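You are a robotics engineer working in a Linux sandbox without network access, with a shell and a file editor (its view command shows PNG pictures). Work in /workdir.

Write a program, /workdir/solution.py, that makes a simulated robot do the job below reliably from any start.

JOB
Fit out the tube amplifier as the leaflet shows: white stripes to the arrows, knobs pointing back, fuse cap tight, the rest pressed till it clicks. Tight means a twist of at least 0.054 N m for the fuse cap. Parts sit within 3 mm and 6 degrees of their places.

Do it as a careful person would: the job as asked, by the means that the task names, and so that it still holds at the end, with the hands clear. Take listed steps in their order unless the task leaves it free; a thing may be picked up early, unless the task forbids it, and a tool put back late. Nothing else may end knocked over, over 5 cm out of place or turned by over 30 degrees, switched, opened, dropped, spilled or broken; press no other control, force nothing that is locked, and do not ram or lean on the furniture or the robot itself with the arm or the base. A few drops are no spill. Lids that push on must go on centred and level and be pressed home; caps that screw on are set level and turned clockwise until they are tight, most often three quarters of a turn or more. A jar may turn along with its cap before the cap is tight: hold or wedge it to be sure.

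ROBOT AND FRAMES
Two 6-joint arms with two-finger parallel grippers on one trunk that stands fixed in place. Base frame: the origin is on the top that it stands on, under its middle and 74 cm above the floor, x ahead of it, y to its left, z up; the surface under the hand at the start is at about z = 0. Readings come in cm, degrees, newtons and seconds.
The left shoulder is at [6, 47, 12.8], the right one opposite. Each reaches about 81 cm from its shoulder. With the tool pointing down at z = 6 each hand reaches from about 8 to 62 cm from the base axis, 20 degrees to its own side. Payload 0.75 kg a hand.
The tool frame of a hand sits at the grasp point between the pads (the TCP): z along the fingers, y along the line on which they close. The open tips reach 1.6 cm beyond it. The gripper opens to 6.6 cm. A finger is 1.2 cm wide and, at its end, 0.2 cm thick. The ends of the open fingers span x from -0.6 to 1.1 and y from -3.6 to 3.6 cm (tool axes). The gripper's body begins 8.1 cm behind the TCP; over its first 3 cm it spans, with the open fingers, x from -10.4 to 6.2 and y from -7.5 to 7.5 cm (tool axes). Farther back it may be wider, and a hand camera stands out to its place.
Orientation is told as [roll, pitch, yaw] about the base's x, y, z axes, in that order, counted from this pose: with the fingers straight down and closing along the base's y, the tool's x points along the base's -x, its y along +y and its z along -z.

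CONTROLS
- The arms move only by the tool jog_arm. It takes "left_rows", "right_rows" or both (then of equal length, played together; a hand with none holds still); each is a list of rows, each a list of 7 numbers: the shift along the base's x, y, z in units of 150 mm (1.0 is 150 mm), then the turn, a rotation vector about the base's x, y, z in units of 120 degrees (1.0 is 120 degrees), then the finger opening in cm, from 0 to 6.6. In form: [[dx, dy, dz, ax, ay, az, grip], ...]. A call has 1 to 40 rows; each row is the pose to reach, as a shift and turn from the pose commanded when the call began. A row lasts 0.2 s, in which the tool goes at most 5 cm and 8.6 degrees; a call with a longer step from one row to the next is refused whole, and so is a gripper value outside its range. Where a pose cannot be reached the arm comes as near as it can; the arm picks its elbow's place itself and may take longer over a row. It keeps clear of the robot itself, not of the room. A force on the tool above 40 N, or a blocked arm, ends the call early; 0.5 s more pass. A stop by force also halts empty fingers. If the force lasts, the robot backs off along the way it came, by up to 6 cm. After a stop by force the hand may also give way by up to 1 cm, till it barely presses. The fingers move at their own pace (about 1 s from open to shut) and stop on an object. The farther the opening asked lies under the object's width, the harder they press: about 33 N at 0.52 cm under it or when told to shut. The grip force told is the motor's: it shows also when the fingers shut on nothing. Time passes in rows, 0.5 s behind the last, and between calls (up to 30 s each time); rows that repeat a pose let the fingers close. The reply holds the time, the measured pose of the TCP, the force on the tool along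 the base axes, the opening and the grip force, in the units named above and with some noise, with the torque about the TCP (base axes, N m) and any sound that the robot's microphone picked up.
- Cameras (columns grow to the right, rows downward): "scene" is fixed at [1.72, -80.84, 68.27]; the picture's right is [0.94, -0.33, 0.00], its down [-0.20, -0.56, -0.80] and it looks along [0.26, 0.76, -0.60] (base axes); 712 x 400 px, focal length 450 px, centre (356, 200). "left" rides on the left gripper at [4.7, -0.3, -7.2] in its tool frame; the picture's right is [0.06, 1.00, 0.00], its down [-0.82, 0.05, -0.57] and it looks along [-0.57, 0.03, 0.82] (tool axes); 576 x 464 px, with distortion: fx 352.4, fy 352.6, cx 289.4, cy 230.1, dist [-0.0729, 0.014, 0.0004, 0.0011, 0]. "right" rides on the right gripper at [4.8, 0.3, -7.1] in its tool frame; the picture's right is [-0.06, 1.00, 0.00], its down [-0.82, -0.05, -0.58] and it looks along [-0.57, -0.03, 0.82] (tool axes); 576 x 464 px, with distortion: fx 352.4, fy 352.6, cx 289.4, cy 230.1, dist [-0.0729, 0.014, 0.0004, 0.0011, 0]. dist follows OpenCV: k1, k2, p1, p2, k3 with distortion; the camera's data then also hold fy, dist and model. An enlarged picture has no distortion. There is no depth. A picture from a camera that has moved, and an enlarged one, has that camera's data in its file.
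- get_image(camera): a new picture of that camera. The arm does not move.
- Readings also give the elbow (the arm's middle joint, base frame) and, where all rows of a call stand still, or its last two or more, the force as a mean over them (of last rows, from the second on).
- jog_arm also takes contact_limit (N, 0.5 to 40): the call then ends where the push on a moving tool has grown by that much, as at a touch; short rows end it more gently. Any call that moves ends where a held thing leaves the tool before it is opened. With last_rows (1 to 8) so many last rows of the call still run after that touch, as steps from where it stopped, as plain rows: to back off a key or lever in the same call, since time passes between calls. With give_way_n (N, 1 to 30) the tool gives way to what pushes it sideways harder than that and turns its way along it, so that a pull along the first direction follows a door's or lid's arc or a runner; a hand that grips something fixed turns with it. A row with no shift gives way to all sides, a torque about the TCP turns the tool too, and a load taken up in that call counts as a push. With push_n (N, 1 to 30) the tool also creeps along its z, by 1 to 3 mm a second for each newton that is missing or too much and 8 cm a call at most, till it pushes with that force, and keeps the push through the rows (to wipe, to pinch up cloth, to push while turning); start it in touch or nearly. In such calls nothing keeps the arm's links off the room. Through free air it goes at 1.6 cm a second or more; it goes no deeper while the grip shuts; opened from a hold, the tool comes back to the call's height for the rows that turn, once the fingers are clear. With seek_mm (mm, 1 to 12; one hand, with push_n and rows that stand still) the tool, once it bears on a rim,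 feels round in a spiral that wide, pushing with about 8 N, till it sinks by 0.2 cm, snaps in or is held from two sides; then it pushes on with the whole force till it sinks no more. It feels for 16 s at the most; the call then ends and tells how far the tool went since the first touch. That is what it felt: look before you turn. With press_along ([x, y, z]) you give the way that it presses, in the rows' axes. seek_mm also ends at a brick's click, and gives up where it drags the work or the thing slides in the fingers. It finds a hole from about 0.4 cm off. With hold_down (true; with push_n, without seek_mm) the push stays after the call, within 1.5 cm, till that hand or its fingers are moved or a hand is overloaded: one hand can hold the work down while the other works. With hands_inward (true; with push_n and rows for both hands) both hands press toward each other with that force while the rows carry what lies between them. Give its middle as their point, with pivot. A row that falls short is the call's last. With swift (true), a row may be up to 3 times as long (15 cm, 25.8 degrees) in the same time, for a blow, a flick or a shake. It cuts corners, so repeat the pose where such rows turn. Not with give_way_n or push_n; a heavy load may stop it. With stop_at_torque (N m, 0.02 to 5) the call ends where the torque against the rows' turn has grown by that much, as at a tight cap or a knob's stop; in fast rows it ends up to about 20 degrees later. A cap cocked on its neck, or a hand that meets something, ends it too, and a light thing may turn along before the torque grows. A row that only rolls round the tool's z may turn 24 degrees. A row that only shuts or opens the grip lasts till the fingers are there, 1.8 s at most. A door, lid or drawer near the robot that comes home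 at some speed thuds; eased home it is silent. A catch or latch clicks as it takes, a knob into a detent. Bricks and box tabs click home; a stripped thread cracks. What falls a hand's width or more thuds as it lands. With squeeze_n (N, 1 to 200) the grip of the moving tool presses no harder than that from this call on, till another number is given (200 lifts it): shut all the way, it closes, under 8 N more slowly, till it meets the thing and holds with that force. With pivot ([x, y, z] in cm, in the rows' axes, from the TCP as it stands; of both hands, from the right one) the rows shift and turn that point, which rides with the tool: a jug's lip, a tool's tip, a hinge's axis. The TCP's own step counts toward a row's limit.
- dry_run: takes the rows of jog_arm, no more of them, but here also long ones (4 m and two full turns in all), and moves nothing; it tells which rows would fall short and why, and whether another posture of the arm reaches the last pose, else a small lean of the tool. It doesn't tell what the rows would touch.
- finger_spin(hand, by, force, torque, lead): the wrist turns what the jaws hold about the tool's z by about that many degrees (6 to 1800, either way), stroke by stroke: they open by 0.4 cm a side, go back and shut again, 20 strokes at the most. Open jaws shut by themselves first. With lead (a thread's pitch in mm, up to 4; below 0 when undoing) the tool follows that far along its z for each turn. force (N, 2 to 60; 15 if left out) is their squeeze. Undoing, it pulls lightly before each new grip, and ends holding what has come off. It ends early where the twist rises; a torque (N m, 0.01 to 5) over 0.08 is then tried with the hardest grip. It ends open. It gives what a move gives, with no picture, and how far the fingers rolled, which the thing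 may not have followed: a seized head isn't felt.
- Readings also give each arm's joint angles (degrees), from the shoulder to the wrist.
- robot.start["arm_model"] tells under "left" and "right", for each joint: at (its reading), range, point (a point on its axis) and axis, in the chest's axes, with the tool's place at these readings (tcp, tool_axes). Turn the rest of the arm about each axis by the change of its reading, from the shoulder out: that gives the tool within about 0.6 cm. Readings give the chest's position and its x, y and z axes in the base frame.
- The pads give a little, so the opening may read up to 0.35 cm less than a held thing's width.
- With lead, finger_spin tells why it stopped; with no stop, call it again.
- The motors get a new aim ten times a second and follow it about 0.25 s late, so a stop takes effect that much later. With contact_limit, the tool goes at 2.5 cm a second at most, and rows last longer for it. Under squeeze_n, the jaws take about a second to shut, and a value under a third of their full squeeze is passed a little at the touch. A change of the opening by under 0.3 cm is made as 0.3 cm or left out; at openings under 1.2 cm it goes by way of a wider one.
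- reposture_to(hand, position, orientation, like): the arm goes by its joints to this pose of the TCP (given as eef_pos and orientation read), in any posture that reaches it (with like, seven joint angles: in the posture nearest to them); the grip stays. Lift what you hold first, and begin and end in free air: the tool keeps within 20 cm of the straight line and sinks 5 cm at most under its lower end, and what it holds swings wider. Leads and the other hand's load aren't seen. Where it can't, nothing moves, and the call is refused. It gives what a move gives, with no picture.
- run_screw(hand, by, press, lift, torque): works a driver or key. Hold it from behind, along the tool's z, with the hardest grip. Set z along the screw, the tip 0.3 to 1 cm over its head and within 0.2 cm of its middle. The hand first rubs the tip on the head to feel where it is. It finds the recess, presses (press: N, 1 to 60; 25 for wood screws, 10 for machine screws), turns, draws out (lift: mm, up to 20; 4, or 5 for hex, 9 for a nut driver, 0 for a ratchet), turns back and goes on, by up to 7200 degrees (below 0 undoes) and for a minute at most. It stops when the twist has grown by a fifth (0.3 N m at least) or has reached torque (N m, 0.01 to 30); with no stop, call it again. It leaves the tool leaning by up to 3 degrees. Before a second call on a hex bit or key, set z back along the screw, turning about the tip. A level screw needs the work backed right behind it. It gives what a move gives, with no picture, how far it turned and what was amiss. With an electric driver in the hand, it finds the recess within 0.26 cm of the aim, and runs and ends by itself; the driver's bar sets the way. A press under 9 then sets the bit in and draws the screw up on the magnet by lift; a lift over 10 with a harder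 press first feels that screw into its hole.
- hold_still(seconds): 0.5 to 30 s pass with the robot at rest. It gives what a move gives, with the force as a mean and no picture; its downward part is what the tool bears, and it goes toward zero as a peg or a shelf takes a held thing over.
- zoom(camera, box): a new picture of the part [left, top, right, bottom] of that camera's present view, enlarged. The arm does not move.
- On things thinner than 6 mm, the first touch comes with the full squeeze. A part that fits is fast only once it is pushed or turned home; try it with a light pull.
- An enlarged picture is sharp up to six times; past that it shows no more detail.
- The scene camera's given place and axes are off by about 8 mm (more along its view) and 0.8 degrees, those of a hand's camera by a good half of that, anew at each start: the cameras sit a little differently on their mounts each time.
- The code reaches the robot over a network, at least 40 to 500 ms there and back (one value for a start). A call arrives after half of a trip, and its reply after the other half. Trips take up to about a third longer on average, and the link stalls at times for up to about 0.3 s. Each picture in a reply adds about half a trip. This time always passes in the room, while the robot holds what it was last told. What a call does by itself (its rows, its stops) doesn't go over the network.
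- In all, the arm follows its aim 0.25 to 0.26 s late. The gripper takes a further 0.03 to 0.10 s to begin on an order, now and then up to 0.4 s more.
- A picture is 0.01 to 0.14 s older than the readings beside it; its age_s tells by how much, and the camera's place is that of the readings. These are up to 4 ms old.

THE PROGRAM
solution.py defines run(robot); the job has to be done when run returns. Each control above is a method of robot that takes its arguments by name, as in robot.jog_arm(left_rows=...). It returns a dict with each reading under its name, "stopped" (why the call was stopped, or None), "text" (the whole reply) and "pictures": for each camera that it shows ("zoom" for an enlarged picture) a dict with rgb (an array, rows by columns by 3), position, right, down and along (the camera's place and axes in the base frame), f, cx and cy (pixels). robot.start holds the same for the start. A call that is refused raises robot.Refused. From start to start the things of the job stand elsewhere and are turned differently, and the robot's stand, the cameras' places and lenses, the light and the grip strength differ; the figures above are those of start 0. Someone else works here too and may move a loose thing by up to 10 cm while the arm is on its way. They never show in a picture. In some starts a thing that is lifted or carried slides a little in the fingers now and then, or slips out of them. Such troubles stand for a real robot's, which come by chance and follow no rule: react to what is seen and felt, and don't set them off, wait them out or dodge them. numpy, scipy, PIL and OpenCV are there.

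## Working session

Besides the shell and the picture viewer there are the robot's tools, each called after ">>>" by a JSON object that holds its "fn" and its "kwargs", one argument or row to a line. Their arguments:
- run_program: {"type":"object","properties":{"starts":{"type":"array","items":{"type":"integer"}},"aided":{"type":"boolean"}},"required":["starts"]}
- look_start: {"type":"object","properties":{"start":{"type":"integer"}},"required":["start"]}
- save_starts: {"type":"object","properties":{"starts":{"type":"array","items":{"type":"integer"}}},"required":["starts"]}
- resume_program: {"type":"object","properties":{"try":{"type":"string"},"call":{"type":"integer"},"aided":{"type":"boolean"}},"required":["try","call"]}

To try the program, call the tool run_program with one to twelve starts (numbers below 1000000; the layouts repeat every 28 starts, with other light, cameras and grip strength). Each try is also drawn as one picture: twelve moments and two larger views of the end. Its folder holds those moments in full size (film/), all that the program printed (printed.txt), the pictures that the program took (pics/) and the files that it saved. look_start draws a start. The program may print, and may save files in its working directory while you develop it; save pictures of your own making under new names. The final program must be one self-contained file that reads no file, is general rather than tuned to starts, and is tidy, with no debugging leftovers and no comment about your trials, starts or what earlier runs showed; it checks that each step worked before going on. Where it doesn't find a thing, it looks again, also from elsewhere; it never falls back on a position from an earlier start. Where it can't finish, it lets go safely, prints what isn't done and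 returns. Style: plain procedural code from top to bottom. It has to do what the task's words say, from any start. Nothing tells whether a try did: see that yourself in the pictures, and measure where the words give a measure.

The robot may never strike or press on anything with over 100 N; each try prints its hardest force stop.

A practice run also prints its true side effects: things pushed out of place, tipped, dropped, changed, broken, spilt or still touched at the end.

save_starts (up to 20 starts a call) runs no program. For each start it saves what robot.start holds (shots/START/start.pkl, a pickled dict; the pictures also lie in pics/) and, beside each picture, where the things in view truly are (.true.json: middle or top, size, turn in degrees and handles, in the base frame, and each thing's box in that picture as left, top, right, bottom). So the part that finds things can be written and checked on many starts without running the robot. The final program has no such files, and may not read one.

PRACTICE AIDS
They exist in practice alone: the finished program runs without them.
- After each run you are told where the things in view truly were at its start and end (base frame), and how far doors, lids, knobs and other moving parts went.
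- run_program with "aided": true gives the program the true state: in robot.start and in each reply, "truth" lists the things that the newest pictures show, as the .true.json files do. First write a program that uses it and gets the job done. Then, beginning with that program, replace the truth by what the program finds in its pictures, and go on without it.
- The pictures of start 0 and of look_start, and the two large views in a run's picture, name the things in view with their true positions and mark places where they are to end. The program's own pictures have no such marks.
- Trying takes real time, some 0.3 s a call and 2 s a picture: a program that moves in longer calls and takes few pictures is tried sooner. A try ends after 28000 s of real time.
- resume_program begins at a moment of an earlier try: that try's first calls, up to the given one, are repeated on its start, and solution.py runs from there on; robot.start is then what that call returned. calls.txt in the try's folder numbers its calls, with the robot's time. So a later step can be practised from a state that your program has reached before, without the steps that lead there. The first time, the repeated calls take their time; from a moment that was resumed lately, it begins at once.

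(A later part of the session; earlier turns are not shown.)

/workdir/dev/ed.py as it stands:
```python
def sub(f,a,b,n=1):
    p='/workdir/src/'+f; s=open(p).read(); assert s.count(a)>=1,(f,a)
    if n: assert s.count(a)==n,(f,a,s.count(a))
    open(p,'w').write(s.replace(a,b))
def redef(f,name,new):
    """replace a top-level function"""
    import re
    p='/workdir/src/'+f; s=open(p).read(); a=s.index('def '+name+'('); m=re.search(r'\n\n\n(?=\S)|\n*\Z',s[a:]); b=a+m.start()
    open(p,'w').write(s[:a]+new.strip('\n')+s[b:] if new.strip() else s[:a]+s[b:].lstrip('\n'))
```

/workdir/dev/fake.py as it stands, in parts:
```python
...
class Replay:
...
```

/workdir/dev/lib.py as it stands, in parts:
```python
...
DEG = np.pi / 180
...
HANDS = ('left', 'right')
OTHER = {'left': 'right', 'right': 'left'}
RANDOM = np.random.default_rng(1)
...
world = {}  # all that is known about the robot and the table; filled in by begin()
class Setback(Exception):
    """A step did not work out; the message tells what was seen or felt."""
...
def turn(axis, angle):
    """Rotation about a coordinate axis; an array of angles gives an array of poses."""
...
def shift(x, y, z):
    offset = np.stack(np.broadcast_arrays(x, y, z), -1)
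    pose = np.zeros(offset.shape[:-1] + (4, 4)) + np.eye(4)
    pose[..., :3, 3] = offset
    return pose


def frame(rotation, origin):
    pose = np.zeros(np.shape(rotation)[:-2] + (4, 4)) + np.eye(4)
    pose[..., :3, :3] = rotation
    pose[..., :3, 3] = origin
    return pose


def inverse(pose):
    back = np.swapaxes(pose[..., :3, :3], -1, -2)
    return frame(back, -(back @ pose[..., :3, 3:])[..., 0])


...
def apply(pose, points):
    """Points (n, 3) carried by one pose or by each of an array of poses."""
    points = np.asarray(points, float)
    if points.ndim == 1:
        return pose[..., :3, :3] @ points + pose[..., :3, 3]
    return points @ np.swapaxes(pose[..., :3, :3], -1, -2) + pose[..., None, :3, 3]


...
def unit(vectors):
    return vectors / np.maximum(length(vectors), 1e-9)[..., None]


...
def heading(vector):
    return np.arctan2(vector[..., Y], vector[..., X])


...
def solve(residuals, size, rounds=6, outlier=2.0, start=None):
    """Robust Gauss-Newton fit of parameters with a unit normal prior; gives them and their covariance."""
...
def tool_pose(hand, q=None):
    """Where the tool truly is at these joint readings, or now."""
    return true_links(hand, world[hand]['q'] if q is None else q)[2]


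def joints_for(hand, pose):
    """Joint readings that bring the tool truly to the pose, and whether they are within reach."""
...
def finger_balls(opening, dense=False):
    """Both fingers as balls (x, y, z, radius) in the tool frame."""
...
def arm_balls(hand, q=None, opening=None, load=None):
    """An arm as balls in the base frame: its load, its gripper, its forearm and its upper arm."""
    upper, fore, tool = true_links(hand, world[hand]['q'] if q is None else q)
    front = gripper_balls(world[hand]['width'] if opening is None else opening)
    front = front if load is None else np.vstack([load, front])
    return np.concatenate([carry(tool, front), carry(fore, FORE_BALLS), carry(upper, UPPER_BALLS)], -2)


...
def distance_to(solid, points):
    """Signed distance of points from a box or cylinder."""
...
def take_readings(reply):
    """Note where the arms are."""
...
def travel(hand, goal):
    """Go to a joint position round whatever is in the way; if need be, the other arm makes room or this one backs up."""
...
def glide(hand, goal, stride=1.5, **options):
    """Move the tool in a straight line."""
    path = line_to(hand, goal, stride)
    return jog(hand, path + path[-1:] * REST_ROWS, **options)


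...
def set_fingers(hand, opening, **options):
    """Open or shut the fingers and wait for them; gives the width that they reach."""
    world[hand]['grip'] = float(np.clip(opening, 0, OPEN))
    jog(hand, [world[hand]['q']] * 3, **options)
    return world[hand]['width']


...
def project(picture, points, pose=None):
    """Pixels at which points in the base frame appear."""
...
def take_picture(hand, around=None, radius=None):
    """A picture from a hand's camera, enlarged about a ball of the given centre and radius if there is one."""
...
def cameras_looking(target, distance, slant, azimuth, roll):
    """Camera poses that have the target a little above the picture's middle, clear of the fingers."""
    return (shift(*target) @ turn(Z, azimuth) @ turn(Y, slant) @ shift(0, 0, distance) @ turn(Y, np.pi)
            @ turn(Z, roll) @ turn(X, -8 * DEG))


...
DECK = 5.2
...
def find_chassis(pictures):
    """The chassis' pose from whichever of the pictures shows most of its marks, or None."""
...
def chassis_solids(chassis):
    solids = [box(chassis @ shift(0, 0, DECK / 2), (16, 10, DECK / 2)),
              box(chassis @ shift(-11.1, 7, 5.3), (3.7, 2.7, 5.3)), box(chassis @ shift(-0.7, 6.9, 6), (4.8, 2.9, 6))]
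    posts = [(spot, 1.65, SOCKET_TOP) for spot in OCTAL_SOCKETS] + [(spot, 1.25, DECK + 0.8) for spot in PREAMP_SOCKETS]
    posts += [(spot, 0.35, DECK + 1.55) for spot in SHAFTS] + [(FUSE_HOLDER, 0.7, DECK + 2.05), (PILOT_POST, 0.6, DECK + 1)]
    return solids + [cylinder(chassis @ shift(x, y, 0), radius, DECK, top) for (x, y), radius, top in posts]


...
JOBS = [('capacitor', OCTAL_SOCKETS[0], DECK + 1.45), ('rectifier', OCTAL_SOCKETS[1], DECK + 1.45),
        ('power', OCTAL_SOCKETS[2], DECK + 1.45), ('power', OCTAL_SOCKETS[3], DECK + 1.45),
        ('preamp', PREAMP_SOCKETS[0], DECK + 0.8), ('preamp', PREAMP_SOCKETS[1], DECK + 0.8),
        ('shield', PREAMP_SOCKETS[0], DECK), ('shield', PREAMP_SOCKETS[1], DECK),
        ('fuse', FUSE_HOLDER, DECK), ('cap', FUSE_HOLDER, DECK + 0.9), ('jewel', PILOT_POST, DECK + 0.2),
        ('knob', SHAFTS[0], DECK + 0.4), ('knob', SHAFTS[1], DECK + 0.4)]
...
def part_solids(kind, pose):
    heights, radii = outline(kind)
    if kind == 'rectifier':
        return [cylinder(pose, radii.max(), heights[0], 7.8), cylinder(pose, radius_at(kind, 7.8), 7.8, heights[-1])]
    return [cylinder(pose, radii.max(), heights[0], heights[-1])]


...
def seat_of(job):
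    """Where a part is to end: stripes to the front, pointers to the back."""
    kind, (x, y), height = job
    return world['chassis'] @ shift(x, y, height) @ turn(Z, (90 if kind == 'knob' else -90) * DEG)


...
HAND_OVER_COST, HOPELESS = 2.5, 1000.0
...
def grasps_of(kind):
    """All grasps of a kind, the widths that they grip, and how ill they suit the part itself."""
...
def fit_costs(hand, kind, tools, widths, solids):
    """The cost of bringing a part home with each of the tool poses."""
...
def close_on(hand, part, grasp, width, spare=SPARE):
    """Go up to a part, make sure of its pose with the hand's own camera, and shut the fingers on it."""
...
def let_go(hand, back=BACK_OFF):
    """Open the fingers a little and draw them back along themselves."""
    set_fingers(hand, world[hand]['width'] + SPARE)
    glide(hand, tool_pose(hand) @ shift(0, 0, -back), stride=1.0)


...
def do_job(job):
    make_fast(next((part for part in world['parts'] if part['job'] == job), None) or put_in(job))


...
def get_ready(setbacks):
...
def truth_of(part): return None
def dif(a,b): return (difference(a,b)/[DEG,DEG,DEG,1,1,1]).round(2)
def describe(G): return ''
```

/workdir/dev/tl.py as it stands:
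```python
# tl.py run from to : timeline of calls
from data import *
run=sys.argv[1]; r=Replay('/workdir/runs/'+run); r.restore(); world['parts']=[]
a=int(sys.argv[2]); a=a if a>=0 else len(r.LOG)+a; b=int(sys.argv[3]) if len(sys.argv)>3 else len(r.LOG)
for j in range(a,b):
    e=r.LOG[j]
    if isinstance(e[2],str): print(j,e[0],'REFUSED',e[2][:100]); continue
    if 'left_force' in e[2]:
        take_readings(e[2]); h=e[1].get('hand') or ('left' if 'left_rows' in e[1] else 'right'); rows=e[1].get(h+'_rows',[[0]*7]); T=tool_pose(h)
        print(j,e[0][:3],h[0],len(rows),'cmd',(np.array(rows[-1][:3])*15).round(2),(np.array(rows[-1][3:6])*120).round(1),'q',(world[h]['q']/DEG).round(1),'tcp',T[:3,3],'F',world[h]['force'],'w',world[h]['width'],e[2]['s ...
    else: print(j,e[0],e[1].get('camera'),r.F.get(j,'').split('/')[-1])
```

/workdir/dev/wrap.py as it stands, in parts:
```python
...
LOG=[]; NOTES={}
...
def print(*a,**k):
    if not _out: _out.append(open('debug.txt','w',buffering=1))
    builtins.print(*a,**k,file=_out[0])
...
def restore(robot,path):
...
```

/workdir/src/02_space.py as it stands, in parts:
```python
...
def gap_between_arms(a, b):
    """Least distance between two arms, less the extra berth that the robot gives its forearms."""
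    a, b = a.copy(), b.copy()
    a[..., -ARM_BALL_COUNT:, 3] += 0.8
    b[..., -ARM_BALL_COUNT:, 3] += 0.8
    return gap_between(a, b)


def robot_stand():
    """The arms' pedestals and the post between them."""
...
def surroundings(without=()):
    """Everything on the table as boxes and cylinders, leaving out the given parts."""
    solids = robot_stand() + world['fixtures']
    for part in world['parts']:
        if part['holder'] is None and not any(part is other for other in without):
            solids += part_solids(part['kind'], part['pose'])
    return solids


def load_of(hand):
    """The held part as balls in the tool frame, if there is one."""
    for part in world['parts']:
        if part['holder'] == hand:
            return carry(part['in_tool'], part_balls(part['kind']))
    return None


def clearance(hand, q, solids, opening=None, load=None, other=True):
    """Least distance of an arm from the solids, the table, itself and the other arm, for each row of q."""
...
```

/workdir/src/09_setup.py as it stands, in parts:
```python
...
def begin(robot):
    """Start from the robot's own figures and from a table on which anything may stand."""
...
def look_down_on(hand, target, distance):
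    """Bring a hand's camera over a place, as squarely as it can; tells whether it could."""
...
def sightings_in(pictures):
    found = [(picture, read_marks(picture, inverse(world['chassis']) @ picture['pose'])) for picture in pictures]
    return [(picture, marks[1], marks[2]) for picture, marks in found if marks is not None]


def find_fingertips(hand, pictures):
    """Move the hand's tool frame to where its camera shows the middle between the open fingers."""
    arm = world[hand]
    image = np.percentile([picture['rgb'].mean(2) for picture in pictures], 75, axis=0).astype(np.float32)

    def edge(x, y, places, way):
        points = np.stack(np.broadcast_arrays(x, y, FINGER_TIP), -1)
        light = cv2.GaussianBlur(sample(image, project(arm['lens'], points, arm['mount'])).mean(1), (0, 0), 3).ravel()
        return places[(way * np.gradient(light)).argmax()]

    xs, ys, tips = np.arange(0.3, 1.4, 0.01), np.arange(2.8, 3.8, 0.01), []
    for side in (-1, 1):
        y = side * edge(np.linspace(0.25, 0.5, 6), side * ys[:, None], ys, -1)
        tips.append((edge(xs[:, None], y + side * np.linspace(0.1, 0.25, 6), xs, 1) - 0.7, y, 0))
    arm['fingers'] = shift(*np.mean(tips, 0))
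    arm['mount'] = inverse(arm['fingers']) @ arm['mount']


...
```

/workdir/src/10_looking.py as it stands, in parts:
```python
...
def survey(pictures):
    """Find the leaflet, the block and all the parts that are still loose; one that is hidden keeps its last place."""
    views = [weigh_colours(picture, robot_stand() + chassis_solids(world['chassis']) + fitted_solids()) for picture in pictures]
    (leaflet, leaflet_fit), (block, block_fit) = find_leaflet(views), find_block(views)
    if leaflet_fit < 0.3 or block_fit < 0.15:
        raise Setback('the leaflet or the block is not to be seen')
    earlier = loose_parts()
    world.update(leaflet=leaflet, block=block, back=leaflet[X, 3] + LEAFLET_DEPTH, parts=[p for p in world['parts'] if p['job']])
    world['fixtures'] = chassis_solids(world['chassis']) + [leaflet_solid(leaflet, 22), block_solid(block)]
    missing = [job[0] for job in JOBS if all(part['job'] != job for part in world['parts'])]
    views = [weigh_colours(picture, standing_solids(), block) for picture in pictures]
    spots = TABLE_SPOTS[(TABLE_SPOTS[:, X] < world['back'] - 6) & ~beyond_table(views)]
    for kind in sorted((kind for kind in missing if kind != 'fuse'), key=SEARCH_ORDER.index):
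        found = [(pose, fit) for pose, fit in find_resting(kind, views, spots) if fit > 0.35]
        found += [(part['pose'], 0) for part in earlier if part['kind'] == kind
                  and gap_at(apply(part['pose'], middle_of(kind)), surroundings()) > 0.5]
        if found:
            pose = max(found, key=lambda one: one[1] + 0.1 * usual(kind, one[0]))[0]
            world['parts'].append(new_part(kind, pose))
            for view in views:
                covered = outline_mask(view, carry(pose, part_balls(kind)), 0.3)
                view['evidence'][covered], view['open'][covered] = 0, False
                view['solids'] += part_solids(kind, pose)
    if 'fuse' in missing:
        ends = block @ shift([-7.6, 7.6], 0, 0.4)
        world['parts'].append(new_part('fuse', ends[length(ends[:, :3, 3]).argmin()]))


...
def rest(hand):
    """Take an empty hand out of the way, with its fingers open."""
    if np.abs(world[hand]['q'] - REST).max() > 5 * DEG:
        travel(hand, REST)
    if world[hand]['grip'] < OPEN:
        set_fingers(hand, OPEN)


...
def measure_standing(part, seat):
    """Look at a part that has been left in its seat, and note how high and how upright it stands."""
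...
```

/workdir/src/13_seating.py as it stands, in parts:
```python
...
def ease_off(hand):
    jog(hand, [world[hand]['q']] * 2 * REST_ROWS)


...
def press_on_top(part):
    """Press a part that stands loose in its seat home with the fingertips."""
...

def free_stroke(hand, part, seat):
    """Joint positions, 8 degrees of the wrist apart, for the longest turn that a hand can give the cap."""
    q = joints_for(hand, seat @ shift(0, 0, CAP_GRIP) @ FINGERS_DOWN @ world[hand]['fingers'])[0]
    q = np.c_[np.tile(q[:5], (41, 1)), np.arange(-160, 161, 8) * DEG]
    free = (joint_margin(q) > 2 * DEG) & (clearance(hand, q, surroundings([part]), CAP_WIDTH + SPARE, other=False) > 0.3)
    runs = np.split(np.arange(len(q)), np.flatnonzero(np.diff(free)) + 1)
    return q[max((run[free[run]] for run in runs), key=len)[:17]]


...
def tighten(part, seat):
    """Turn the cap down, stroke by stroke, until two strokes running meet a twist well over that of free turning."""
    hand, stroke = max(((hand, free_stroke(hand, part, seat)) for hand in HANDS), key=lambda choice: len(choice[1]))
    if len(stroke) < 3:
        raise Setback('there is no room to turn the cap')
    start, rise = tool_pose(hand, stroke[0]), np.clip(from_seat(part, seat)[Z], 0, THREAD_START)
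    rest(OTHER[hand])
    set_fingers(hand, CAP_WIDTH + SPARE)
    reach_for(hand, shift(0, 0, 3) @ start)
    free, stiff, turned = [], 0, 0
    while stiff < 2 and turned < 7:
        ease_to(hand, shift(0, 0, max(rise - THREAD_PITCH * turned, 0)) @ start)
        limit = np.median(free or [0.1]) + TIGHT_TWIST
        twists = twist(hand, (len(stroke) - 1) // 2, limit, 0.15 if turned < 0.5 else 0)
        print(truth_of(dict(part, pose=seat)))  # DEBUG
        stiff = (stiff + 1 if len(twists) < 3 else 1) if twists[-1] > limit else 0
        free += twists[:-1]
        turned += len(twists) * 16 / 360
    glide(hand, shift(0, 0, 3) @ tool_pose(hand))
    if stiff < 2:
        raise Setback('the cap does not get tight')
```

```bash
cd /workdir/dev; sed -n '/== rectifier 0/,/== power/p' ../runs/042_start121/debug.txt | head -8 | cut -c1-200; python3 tl.py 042_start121 176 192 | cut -c1-150; cat > t75.py <<'E'
from data import *
r=Replay('/workdir/runs/042_start121'); r.restore(); world['parts']=[]; nf=len(finger_balls(1))
S=part_solids('capacitor',seat_of(JOBS[0]))[0]; print(seat_of(JOBS[0])[:3,3])
for i in range(178,191):
    if r.LOG[i][0]!='jog_arm': continue
    take_readings(r.LOG[i][2])
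    for h in HANDS:
        b=arm_balls(h); d=distance_to(S,b[:,:3])-b[:,3]; j=d.argmin()
        if d[j]<4:
            T=tool_pose(h); top=apply(seat_of(JOBS[0]),(0,0,7)); print(i,h,j-nf,b[j].round(1),d[j].round(2),'cap top in tool',apply(inverse(T),top).round(1),'axis',(inverse(T)[:3,2]).round(2))
E
python3 t75.py
```

```text
== rectifier 0
  rest fit 0.7 [0.15 0.14 0.06] t84 y18
  pick right h9.0/t30/a90 1.2 2.5
  relook 0.76 [ 0.09 -0.06  0.13]
  hover right 0.5 [ 67. -14. 117.  17.  48. 153.]
  held 0.74 -8.0 [ 0.82 -0.03 -0.24 -0.06  0.04 -0.23] [0.07 0.1  0.01] t1 y-97
checkpoint hover1 call 205
   2.29:-1(0.46) 
176 jog r 7 cmd [ 1.94  3.13 -5.81] [-0.9 -7.3 -4.1] q [  30.4    2.3  125.3   95.    38.3 -117.4] tcp [ 36.61 -14.11  14.88] F [ 1.4 -0.1  0.7] w 4.2
177 jog r 8 cmd [-4.52  4.48 -9.36] [-7.   8.5 -0.1] q [  42.6   13.3  127.3  109.5   29.4 -124.8] tcp [32.02 -9.63  5.64] F [0.2 0.  1.6] w 4.29  
178 zoom right 215_zoom.png
179 jog r 7 cmd [ 0.42  2.18 -1.19] [ 0.7 -0.6 -0. ] q [  44.5   17.4  124.7  114.8   28.8 -128.7] tcp [32.38 -7.91  4.26] F [-0.8 -3.7  3.8] w 4.29  
180 jog r 5 cmd [0.04 0.08 0.1 ] [ 0.4 -0.1 -0. ] q [  44.5   17.5  124.7  116.    28.9 -130. ] tcp [32.48 -7.83  4.32] F [-1.3 -3.4  2.8] w 4.29  
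181 jog r 8 cmd [ 0.35  2.04 -1.42] [-0.1  0.1  0.1] q [  45.9   22.   121.1  120.1   28.1 -132.7] tcp [33.3  -6.15  2.76] F [ 1.4 -5.   3.1] w 4.29  
182 jog r 5 cmd [-0.38  0.45  1.04] [ 0.9 -0.4  0.9] q [  45.9   22.   120.8  117.9   28.2 -131. ] tcp [33.14 -6.07  2.79] F [ 5.2 -3.6 -1.8] w 4.29  
183 jog r 5 cmd [-0.57  0.   -0.21] [-0.   0.4  0.2] q [  46.    21.9  120.9  118.7   28.2 -131.6] tcp [33.16 -6.05  2.84] F [ 6.2 -1.7 -4.2] w 4.29  
184 jog r 5 cmd [-0.34  0.24  0.1 ] [0.3 0.5 0.1] q [  46.    21.9  121.1  119.4   28.3 -131.7] tcp [33.14 -6.07  2.81] F [ 8.6 -4.3 -3.3] w 4.29  
185 jog r 5 cmd [-0.08  0.52  0.48] [ 0.4 -0.7  0.8] q [  46.    21.9  120.8  118.1   28.3 -131. ] tcp [33.1  -5.98  2.91] F [ 5.8 -6.4 -2.9] w 4.29  
186 jog r 5 cmd [-0.52 -0.07 -0.31] [-0.3  0.4  0.1] q [  46.1   21.9  120.8  118.6   28.2 -131. ] tcp [33.11 -5.94  2.94] F [ 8.7 -5.6 -3.4] w 4.29  
187 jog r 3 cmd [0. 0. 0.] [0. 0. 0.] q [  46.1   21.9  121.   119.3   28.4 -131.3] tcp [33.09 -5.98  2.93] F [ 9.5 -5.4  0.2] w 3.27  
188 jog r 10 cmd [ 0.45 -0.02  4.48] [ 0.8 -0.3 -0.5] q [  46.5   16.2  120.2  106.9   25.8 -118.1] tcp [32.64 -5.87  6.42] F [ 5.4 -2.6 -5.6] w 3.27 
189 jog r 6 cmd [-0.1  -0.06  5.24] [ 0.5 -0.2  0.1] q [ 48.5   9.4 117.3  89.4  25.2 -97.9] tcp [31.25 -4.68 11.91] F [-0.2  0.  -2.8] w 3.27  
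190 jog r 16 cmd [-10.52  -0.58  17.07] [ 11.6  68.2 -24.6] q [ 55.6 -11.5 110.5  59.6  38.2  16.7] tcp [21.23 -4.93 28.94] F [ 0.7  0.4 -2.2] w 3.27 
191 jog r 11 cmd [-5.23 -2.93 -4.21] [-18.6  36.1 -18.8] q [ 62.9 -15.  111.3  34.8  47.   81.2] tcp [16.42 -8.04 25.63] F [ 1.2  2.  -0.7] w 3.18  
[23.75 -8.31  6.65]
179 right 6 [ 25.1 -14.   10.2   1.9] 2.24 cap top in tool [-5.6  9.  -7.1] axis [-0.81  0.09 -0.57]
180 right 6 [ 25.1 -14.   10.2   1.9] 2.18 cap top in tool [-5.5  9.  -7.1] axis [-0.82  0.08 -0.57]
181 right 6 [ 25.9 -12.2   8.7   1.9] 0.77 cap top in tool [-5.7  9.5 -9.6] axis [-0.82  0.08 -0.57]
182 right 6 [ 25.8 -12.2   8.7   1.9] 0.74 cap top in tool [-5.6  9.4 -9.6] axis [-0.81  0.08 -0.57]
183 right 6 [ 25.8 -12.1   8.8   1.9] 0.7 cap top in tool [-5.6  9.4 -9.6] axis [-0.82  0.08 -0.57]
184 right 6 [ 25.8 -12.1   8.8   1.9] 0.68 cap top in tool [-5.6  9.4 -9.6] axis [-0.82  0.09 -0.57]
185 right 6 [ 25.8 -12.1   8.8   1.9] 0.67 cap top in tool [-5.5  9.3 -9.5] axis [-0.82  0.09 -0.57]
186 right 6 [ 25.8 -12.    8.9   1.9] 0.59 cap top in tool [-5.4  9.3 -9.6] axis [-0.82  0.09 -0.57]
187 right 6 [ 25.7 -12.1   8.9   1.9] 0.61 cap top in tool [-5.4  9.3 -9.5] axis [-0.82  0.09 -0.57]
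188 right 6 [ 25.4 -12.   12.4   1.9] 0.39 cap top in tool [-2.6  8.6 -7.5] axis [-0.81  0.09 -0.58]
189 right -2 [27.2 -9.2 13.6  1. ] 0.86 cap top in tool [ 2.   6.7 -4.9] axis [-0.82  0.09 -0.56]
```

```bash
cd /workdir/dev; cat ../src/08_fitting.py | sed -n '1,100p' | grep -n "^def \|\"\"\"" ; python3 - <<'E'
from ed import *
sub('13_seating.py',"""    hand, stroke = max(((hand, free_stroke(hand, part, seat)) for hand in HANDS), key=lambda choice: len(choice[1]))
""","""    strokes = {hand: free_stroke(hand, part, seat) for hand in HANDS}
    hand = max(HANDS, key=lambda hand: np.minimum(strokes[hand][:, 2] - 25 * DEG, 35 * DEG).sum())  # a stretched arm is clumsy
    stroke = strokes[hand]
""")
sub('13_seating.py',"def free_stroke(",'''def set_right(part, seat):
    """Take hold of a part that sits askew in its seat, and turn it to where it belongs."""
    kind, solids = part['kind'], surroundings(without=[part])
    grasps, widths, misfit = grasps_of(kind)
    costs = np.array([fit_costs(hand, kind, part['pose'] @ grasps, widths, solids) + misfit for hand in HANDS])
    side, best = np.unravel_index(costs.argmin(), costs.shape)
    if costs[side, best] >= HOPELESS:
        raise Setback(f'there is no way to get hold of the {kind}')
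    hand, error = HANDS[side], frame(seat[:3, :3], part['pose'][:3, 3]) @ inverse(part['pose'])
    rest(OTHER[hand])
    close_on(hand, part, grasps[best], widths[best])
    part['holder'] = None
    glide(hand, error @ tool_pose(hand))
    print('  set right', hand, describe(grasps[best]), world[hand]['force'], truth_of(part))  # DEBUG
    ease_off(hand)
    part['pose'] = seat
    let_go(hand, 3)


def free_stroke(''')
sub('09_setup.py',"def find_fingertips(",'''def follow_chassis():
    """Look whether the chassis has been shifted, and move it and the parts on it to where it is."""
    pictures, before = [], world['chassis']
    for hand in HANDS:
        if load_of(hand) is None:
            for along in (-7, 7):
                if look_down_on(hand, apply(before, (along, -7, DECK)), 28):
                    pictures.append(take_picture(hand))
            rest(hand)
    if not sightings_in(pictures) and (found := find_chassis(pictures)) is not None:
        world['chassis'] = found
    sightings, rough = sightings_in(pictures), world['chassis']

    def moved(step):
        return rough @ shift(step[X], step[Y], 0) @ turn(Z, 3 * DEG * step[Z])

    def residuals(step):
        return np.concatenate([project(picture, apply(moved(step), places)) - pixels for picture, places, pixels in sightings]).ravel()

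    world['chassis'] = moved(solve(residuals, 3)[0]) if sightings else before
    print('  chassis', [len(places) for _, places, _ in sightings], dif(before, world['chassis']))  # DEBUG
    for part in world['parts']:
        if part['job']:
            part['pose'] = world['chassis'] @ inverse(before) @ part['pose']


def find_fingertips(''')
sub('02_space.py',"solids = robot_stand() + world['fixtures']","solids = robot_stand() + world['fixtures'] + (chassis_solids(world['chassis']) if world['calibrated'] else [])")
sub('10_looking.py',"world['fixtures'] = chassis_solids(world['chassis']) + [leaflet_solid","world['fixtures'] = [leaflet_solid")
E
cat > e20.py <<'E'

def experiment(robot):
    begin(robot); get_ready(0)
    follow_chassis()
    T=shift(30,0,30)@turn(Z,90*DEG)@turn(Y,140*DEG); NOTES['views']=[]
    qs,ok=joints_for('right',shift(30,-5,30)@turn(Z,RANDOM.uniform(0,6.3,400))@turn(Y,125*DEG)@turn(Z,RANDOM.uniform(0,6.3,400)))
    set_fingers('right',2)
    for d in ((0,1,0),(0,-1,0),(1,0,0),(-1,0,0),(0,0.01,1),(0,1,1)):
        for q in qs[ok][RANDOM.permutation(ok.sum())]:
            if clearance('right',q[None],surroundings(),other=False)[0]<3: continue
            T=tool_pose('right',q); w=T[:3,:3]@unit(np.array(d,float)); C=cameras_looking(apply(T,(-1,0,-9.5)),30,np.arccos(w[2]),heading(w),np.arange(0,360,15)*DEG)
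            ql,okl=joints_for('left',C@inverse(world['left']['mount'])); ql=ql[okl]
            if len(ql): ql=ql[(clearance('left',ql,surroundings(),other=False)>2.5)&(gap_between_arms(arm_balls('left',ql),arm_balls('right',q))>2.5)]
            if len(ql):
                rest('left'); travel('right',q); travel('left',ql[0]); p=take_picture('left'); NOTES['views'].append((d,p['call'],p['pose'],tool_pose('right'))); break
    rest('left'); rest('right')
    plain=seat_of
    for job,err in ((JOBS[-1],turn(Z,10*DEG)),(JOBS[-2],turn(Z,-15*DEG)),(JOBS[0],None),(JOBS[2],None)):
        print('==',job[0])
        globals()['seat_of']=lambda j:plain(j)@(np.eye(4) if err is None else err)
        world.update(clicked=False,tried=[],misses=[]); do_job(job)
        globals()['seat_of']=plain
        part=[p for p in world['parts'] if p['job']==job][0]; seat=plain(job)
        if err is None:
            set_right(part,seat@turn(X,7*DEG)); part['pose']=seat
        for k in range(2):
            measure_standing(part,seat)
            if job==JOBS[2]:
                world['clicked']=False; press_on_top(part)
            else: set_right(part,seat)
        measure_standing(part,seat); part['pose']=seat
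    follow_chassis()
E
./build.sh e20.py
```

```text
6:def contour(kind, eye):
7:    """Points on the edges that a part shows to an eye, and the edges' directions, all in the part's frame."""
38:def in_sight(picture, points, solids=()):
39:    """Which of the points the picture shows, with neither the robot's fingers nor a solid in front of them."""
53:def edge_profiles(kind, pose, picture, reach, solids):
54:    """Across each edge point: how much it looks like an edge at each offset, and how offsets follow the pose."""
69:def fit_edges(kind, pose, pictures, freedom, solids=()):
70:    """The pose that lays a part's edges best on those in the pictures, and how well they lie (0 to 1).
74:    """
95:def free_on_top(doubt):
96:    """How the pose of a part that rests on a top may be off."""
100:def free_in_fingers(tool, doubt):
2473 solution.pycat: e20.py: No such file or directory
```

>>> {"fn": "run_program", "kwargs": {
  "starts": [108,110],
  "aided": true
}}

```text
start 108: the program ran to its end; ended at 2851 s after 1114 calls; force stops 0; side effects: none; picture: runs/043_start108/film.png
truly, at the start (base frame, cm): amplifier chassis middle [32.5, 2.0, 5.9], turned -90.0 degrees; filter capacitor middle [14.7, 33.2, 1.8], turned -30.0 degrees; brown-based rectifier tube middle [53.8, 38.0, 2.1], turned 21.0 degrees; black-based power tube middle [21.7, 29.5, 1.6], turned -179.0 degrees; black-based power tube middle [47.3, 6.7, 1.6], turned 7.0 degrees; small preamp tube middle [27.2, 42.2, 1.0], turned 89.0 degrees; small preamp tube middle [25.5, 21.1, 1.0], turned 3.0 degrees; tube shield middle [17.7, -31.5, 1.4], turned 173.0 degrees; tube shield middle [14.4, -7.6, 1.4], turned -34.0 degrees; fuse cap middle [45.4, -40.8, 1.4], turned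 -22.0 degrees; pilot lamp jewel middle [30.7, -34.8, 0.9], turned -116.0 degrees; pointer knob middle [37.7, -17.6, 1.0], turned 158.0 degrees; pointer knob middle [30.7, -23.4, 1.0], turned 102.0 degrees; drilled tube block middle [34.0, 29.5, 1.0], turned -90.0 degrees; amplifier leaflet middle [64.7, 5.8, 13.3], turned -91.0 degrees
truly, at the end (base frame, cm): amplifier chassis middle [32.5, 2.0, 5.9], turned -90.0 degrees; glass fuse middle [25.7, -9.2, 6.8], turned 28.0 degrees; filter capacitor middle [39.3, -8.0, 9.5], turned -90.0 degrees; brown-based rectifier tube middle [32.3, -10.8, 11.3], turned -90.0 degrees; black-based power tube middle [32.3, -4.0, 10.1], turned -89.0 degrees; black-based power tube middle [32.3, 2.4, 10.1], turned -90.0 degrees; small preamp tube middle [32.3, 8.8, 8.1], turned -31.0 degrees; tube shield middle [32.3, 14.8, 8.2], turned 75.0 degrees; tube shield middle [32.3, 8.8, 8.2], turned 180.0 degrees; fuse cap middle [25.7, -9.2, 7.4], turned -150.0 degrees; pilot lamp jewel middle [25.7, -2.0, 6.3], turned -106.0 degrees; pointer knob middle [25.9, 6.0, 6.6], turned -89.0 degrees; pointer knob middle [25.9, 13.5, 6.6], turned -89.0 degrees; drilled tube block middle [34.0, 29.5, 1.0], turned -90.0 degrees
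All parts are fitted. | calls 1115 cpu 78 rss 256

start 110: the program ran to its end; ended at 2809 s after 1088 calls; force stops 0; side effects: none; picture: runs/043_start110/film.png
truly, at the start (base frame, cm): amplifier chassis middle [20.1, -8.5, 5.9], turned -92.0 degrees; filter capacitor middle [45.7, 21.6, 1.8], turned -179.0 degrees; brown-based rectifier tube middle [51.5, 14.5, 2.1], turned -166.0 degrees; black-based power tube middle [36.4, 8.1, 1.6], turned -107.0 degrees; black-based power tube middle [42.2, -14.1, 1.6], turned 23.0 degrees; small preamp tube middle [26.0, 33.3, 1.0], turned 19.0 degrees; small preamp tube middle [44.2, -8.5, 1.0], turned -49.0 degrees; tube shield middle [38.0, -30.5, 1.4], turned 19.0 degrees; tube shield middle [7.4, -29.3, 1.4], turned 164.0 degrees; fuse cap middle [54.9, -42.4, 1.4], turned 157.0 degrees; pilot lamp jewel middle [35.4, -23.4, 0.9], turned -150.0 degrees; pointer knob middle [39.7, -4.0, 1.0], turned -111.0 degrees; pointer knob middle [24.0, -43.0, 1.0], turned -99.0 degrees; drilled tube block middle [31.5, 21.3, 1.0], turned -106.0 degrees; amplifier leaflet middle [65.2, -15.2, 13.3], turned -89.0 degrees
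truly, at the end (base frame, cm): amplifier chassis middle [21.0, -9.0, 5.9], turned -89.0 degrees; glass fuse middle [14.4, -20.3, 6.8], turned 96.0 degrees; filter capacitor middle [28.0, -18.8, 9.5], turned -88.0 degrees; brown-based rectifier tube middle [21.1, -21.8, 11.3], turned -89.0 degrees; black-based power tube middle [20.8, -8.6, 10.1], turned -88.0 degrees; black-based power tube middle [20.9, -15.0, 10.1], turned -89.0 degrees; small preamp tube middle [20.6, -2.2, 8.1], turned 167.0 degrees; tube shield middle [20.5, 3.8, 8.2], turned 61.0 degrees; tube shield middle [20.6, -2.2, 8.2], turned -179.0 degrees; fuse cap middle [14.4, -20.3, 7.4], turned -138.0 degrees; pilot lamp jewel middle [35.4, -23.4, 0.9], turned -150.0 degrees; pointer knob middle [39.7, -4.0, 1.0], turned -111.0 degrees; pointer knob middle [24.0, -43.0, 1.0], turned -99.0 degrees; drilled tube block middle [31.5, 21.3, 1.0], turned -106.0 degrees
capacitor: the fingers shut to 0.0 cm, which is not the capacitor | cap: the right hand is held up on its way | cap: the right hand is held up on its way | cap: the right hand is held up on its way | cap: the right hand is held up on its way | cap: the right hand is held up on its way | cap: the right hand is held up on its way | Not done: cap, jewel, knob, knob | calls 1089 cpu 95 rss 283
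```

```bash
cd /workdir; ls; wc -l src/*; ls runs | tail -20; cat dev/build.sh
```

```text
backup
dev
pics
runs
shots
solution.py
src
start0
view
   177 src/01_geometry.py
   139 src/02_space.py
   211 src/03_motion.py
   109 src/04_pictures.py
   218 src/05_chassis.py
   117 src/06_parts.py
   185 src/07_finding.py
   179 src/08_fitting.py
   151 src/09_setup.py
   198 src/10_looking.py
   154 src/11_planning.py
   192 src/12_handling.py
   213 src/13_seating.py
   137 src/14_job.py
  2380 total
041_start109
041_start85
041_start89
041_start91
041_start92
041_start93
041_start94
041_start97
041_start99
042_start101
042_start102
042_start104
042_start105
042_start107
042_start108
042_start110
042_start111
042_start121
043_start108
043_start110
#!/bin/bash
# build.sh [experiment.py|-]  (no argument: the final program, without the lines marked DEBUG)
cd /workdir
cat src/*.py > dev/lib0.py
(cat dev/lib0.py; echo "
def checkpoint(name): pass
def truth_of(part): return None
def dif(a,b): return (difference(a,b)/[DEG,DEG,DEG,1,1,1]).round(2)
def describe(G): return ''") > dev/lib.py
if [ -z "$1" ]; then grep -v '# DEBUG' dev/lib0.py > solution.py; elif [ "$1" = "-" ]; then cat dev/lib0.py dev/wrap.py > solution.py; else cat dev/lib0.py "$1" dev/wrap.py > solution.py; fi
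python3 -c "import ast;ast.parse(open('solution.py').read())" && wc -l solution.py
```

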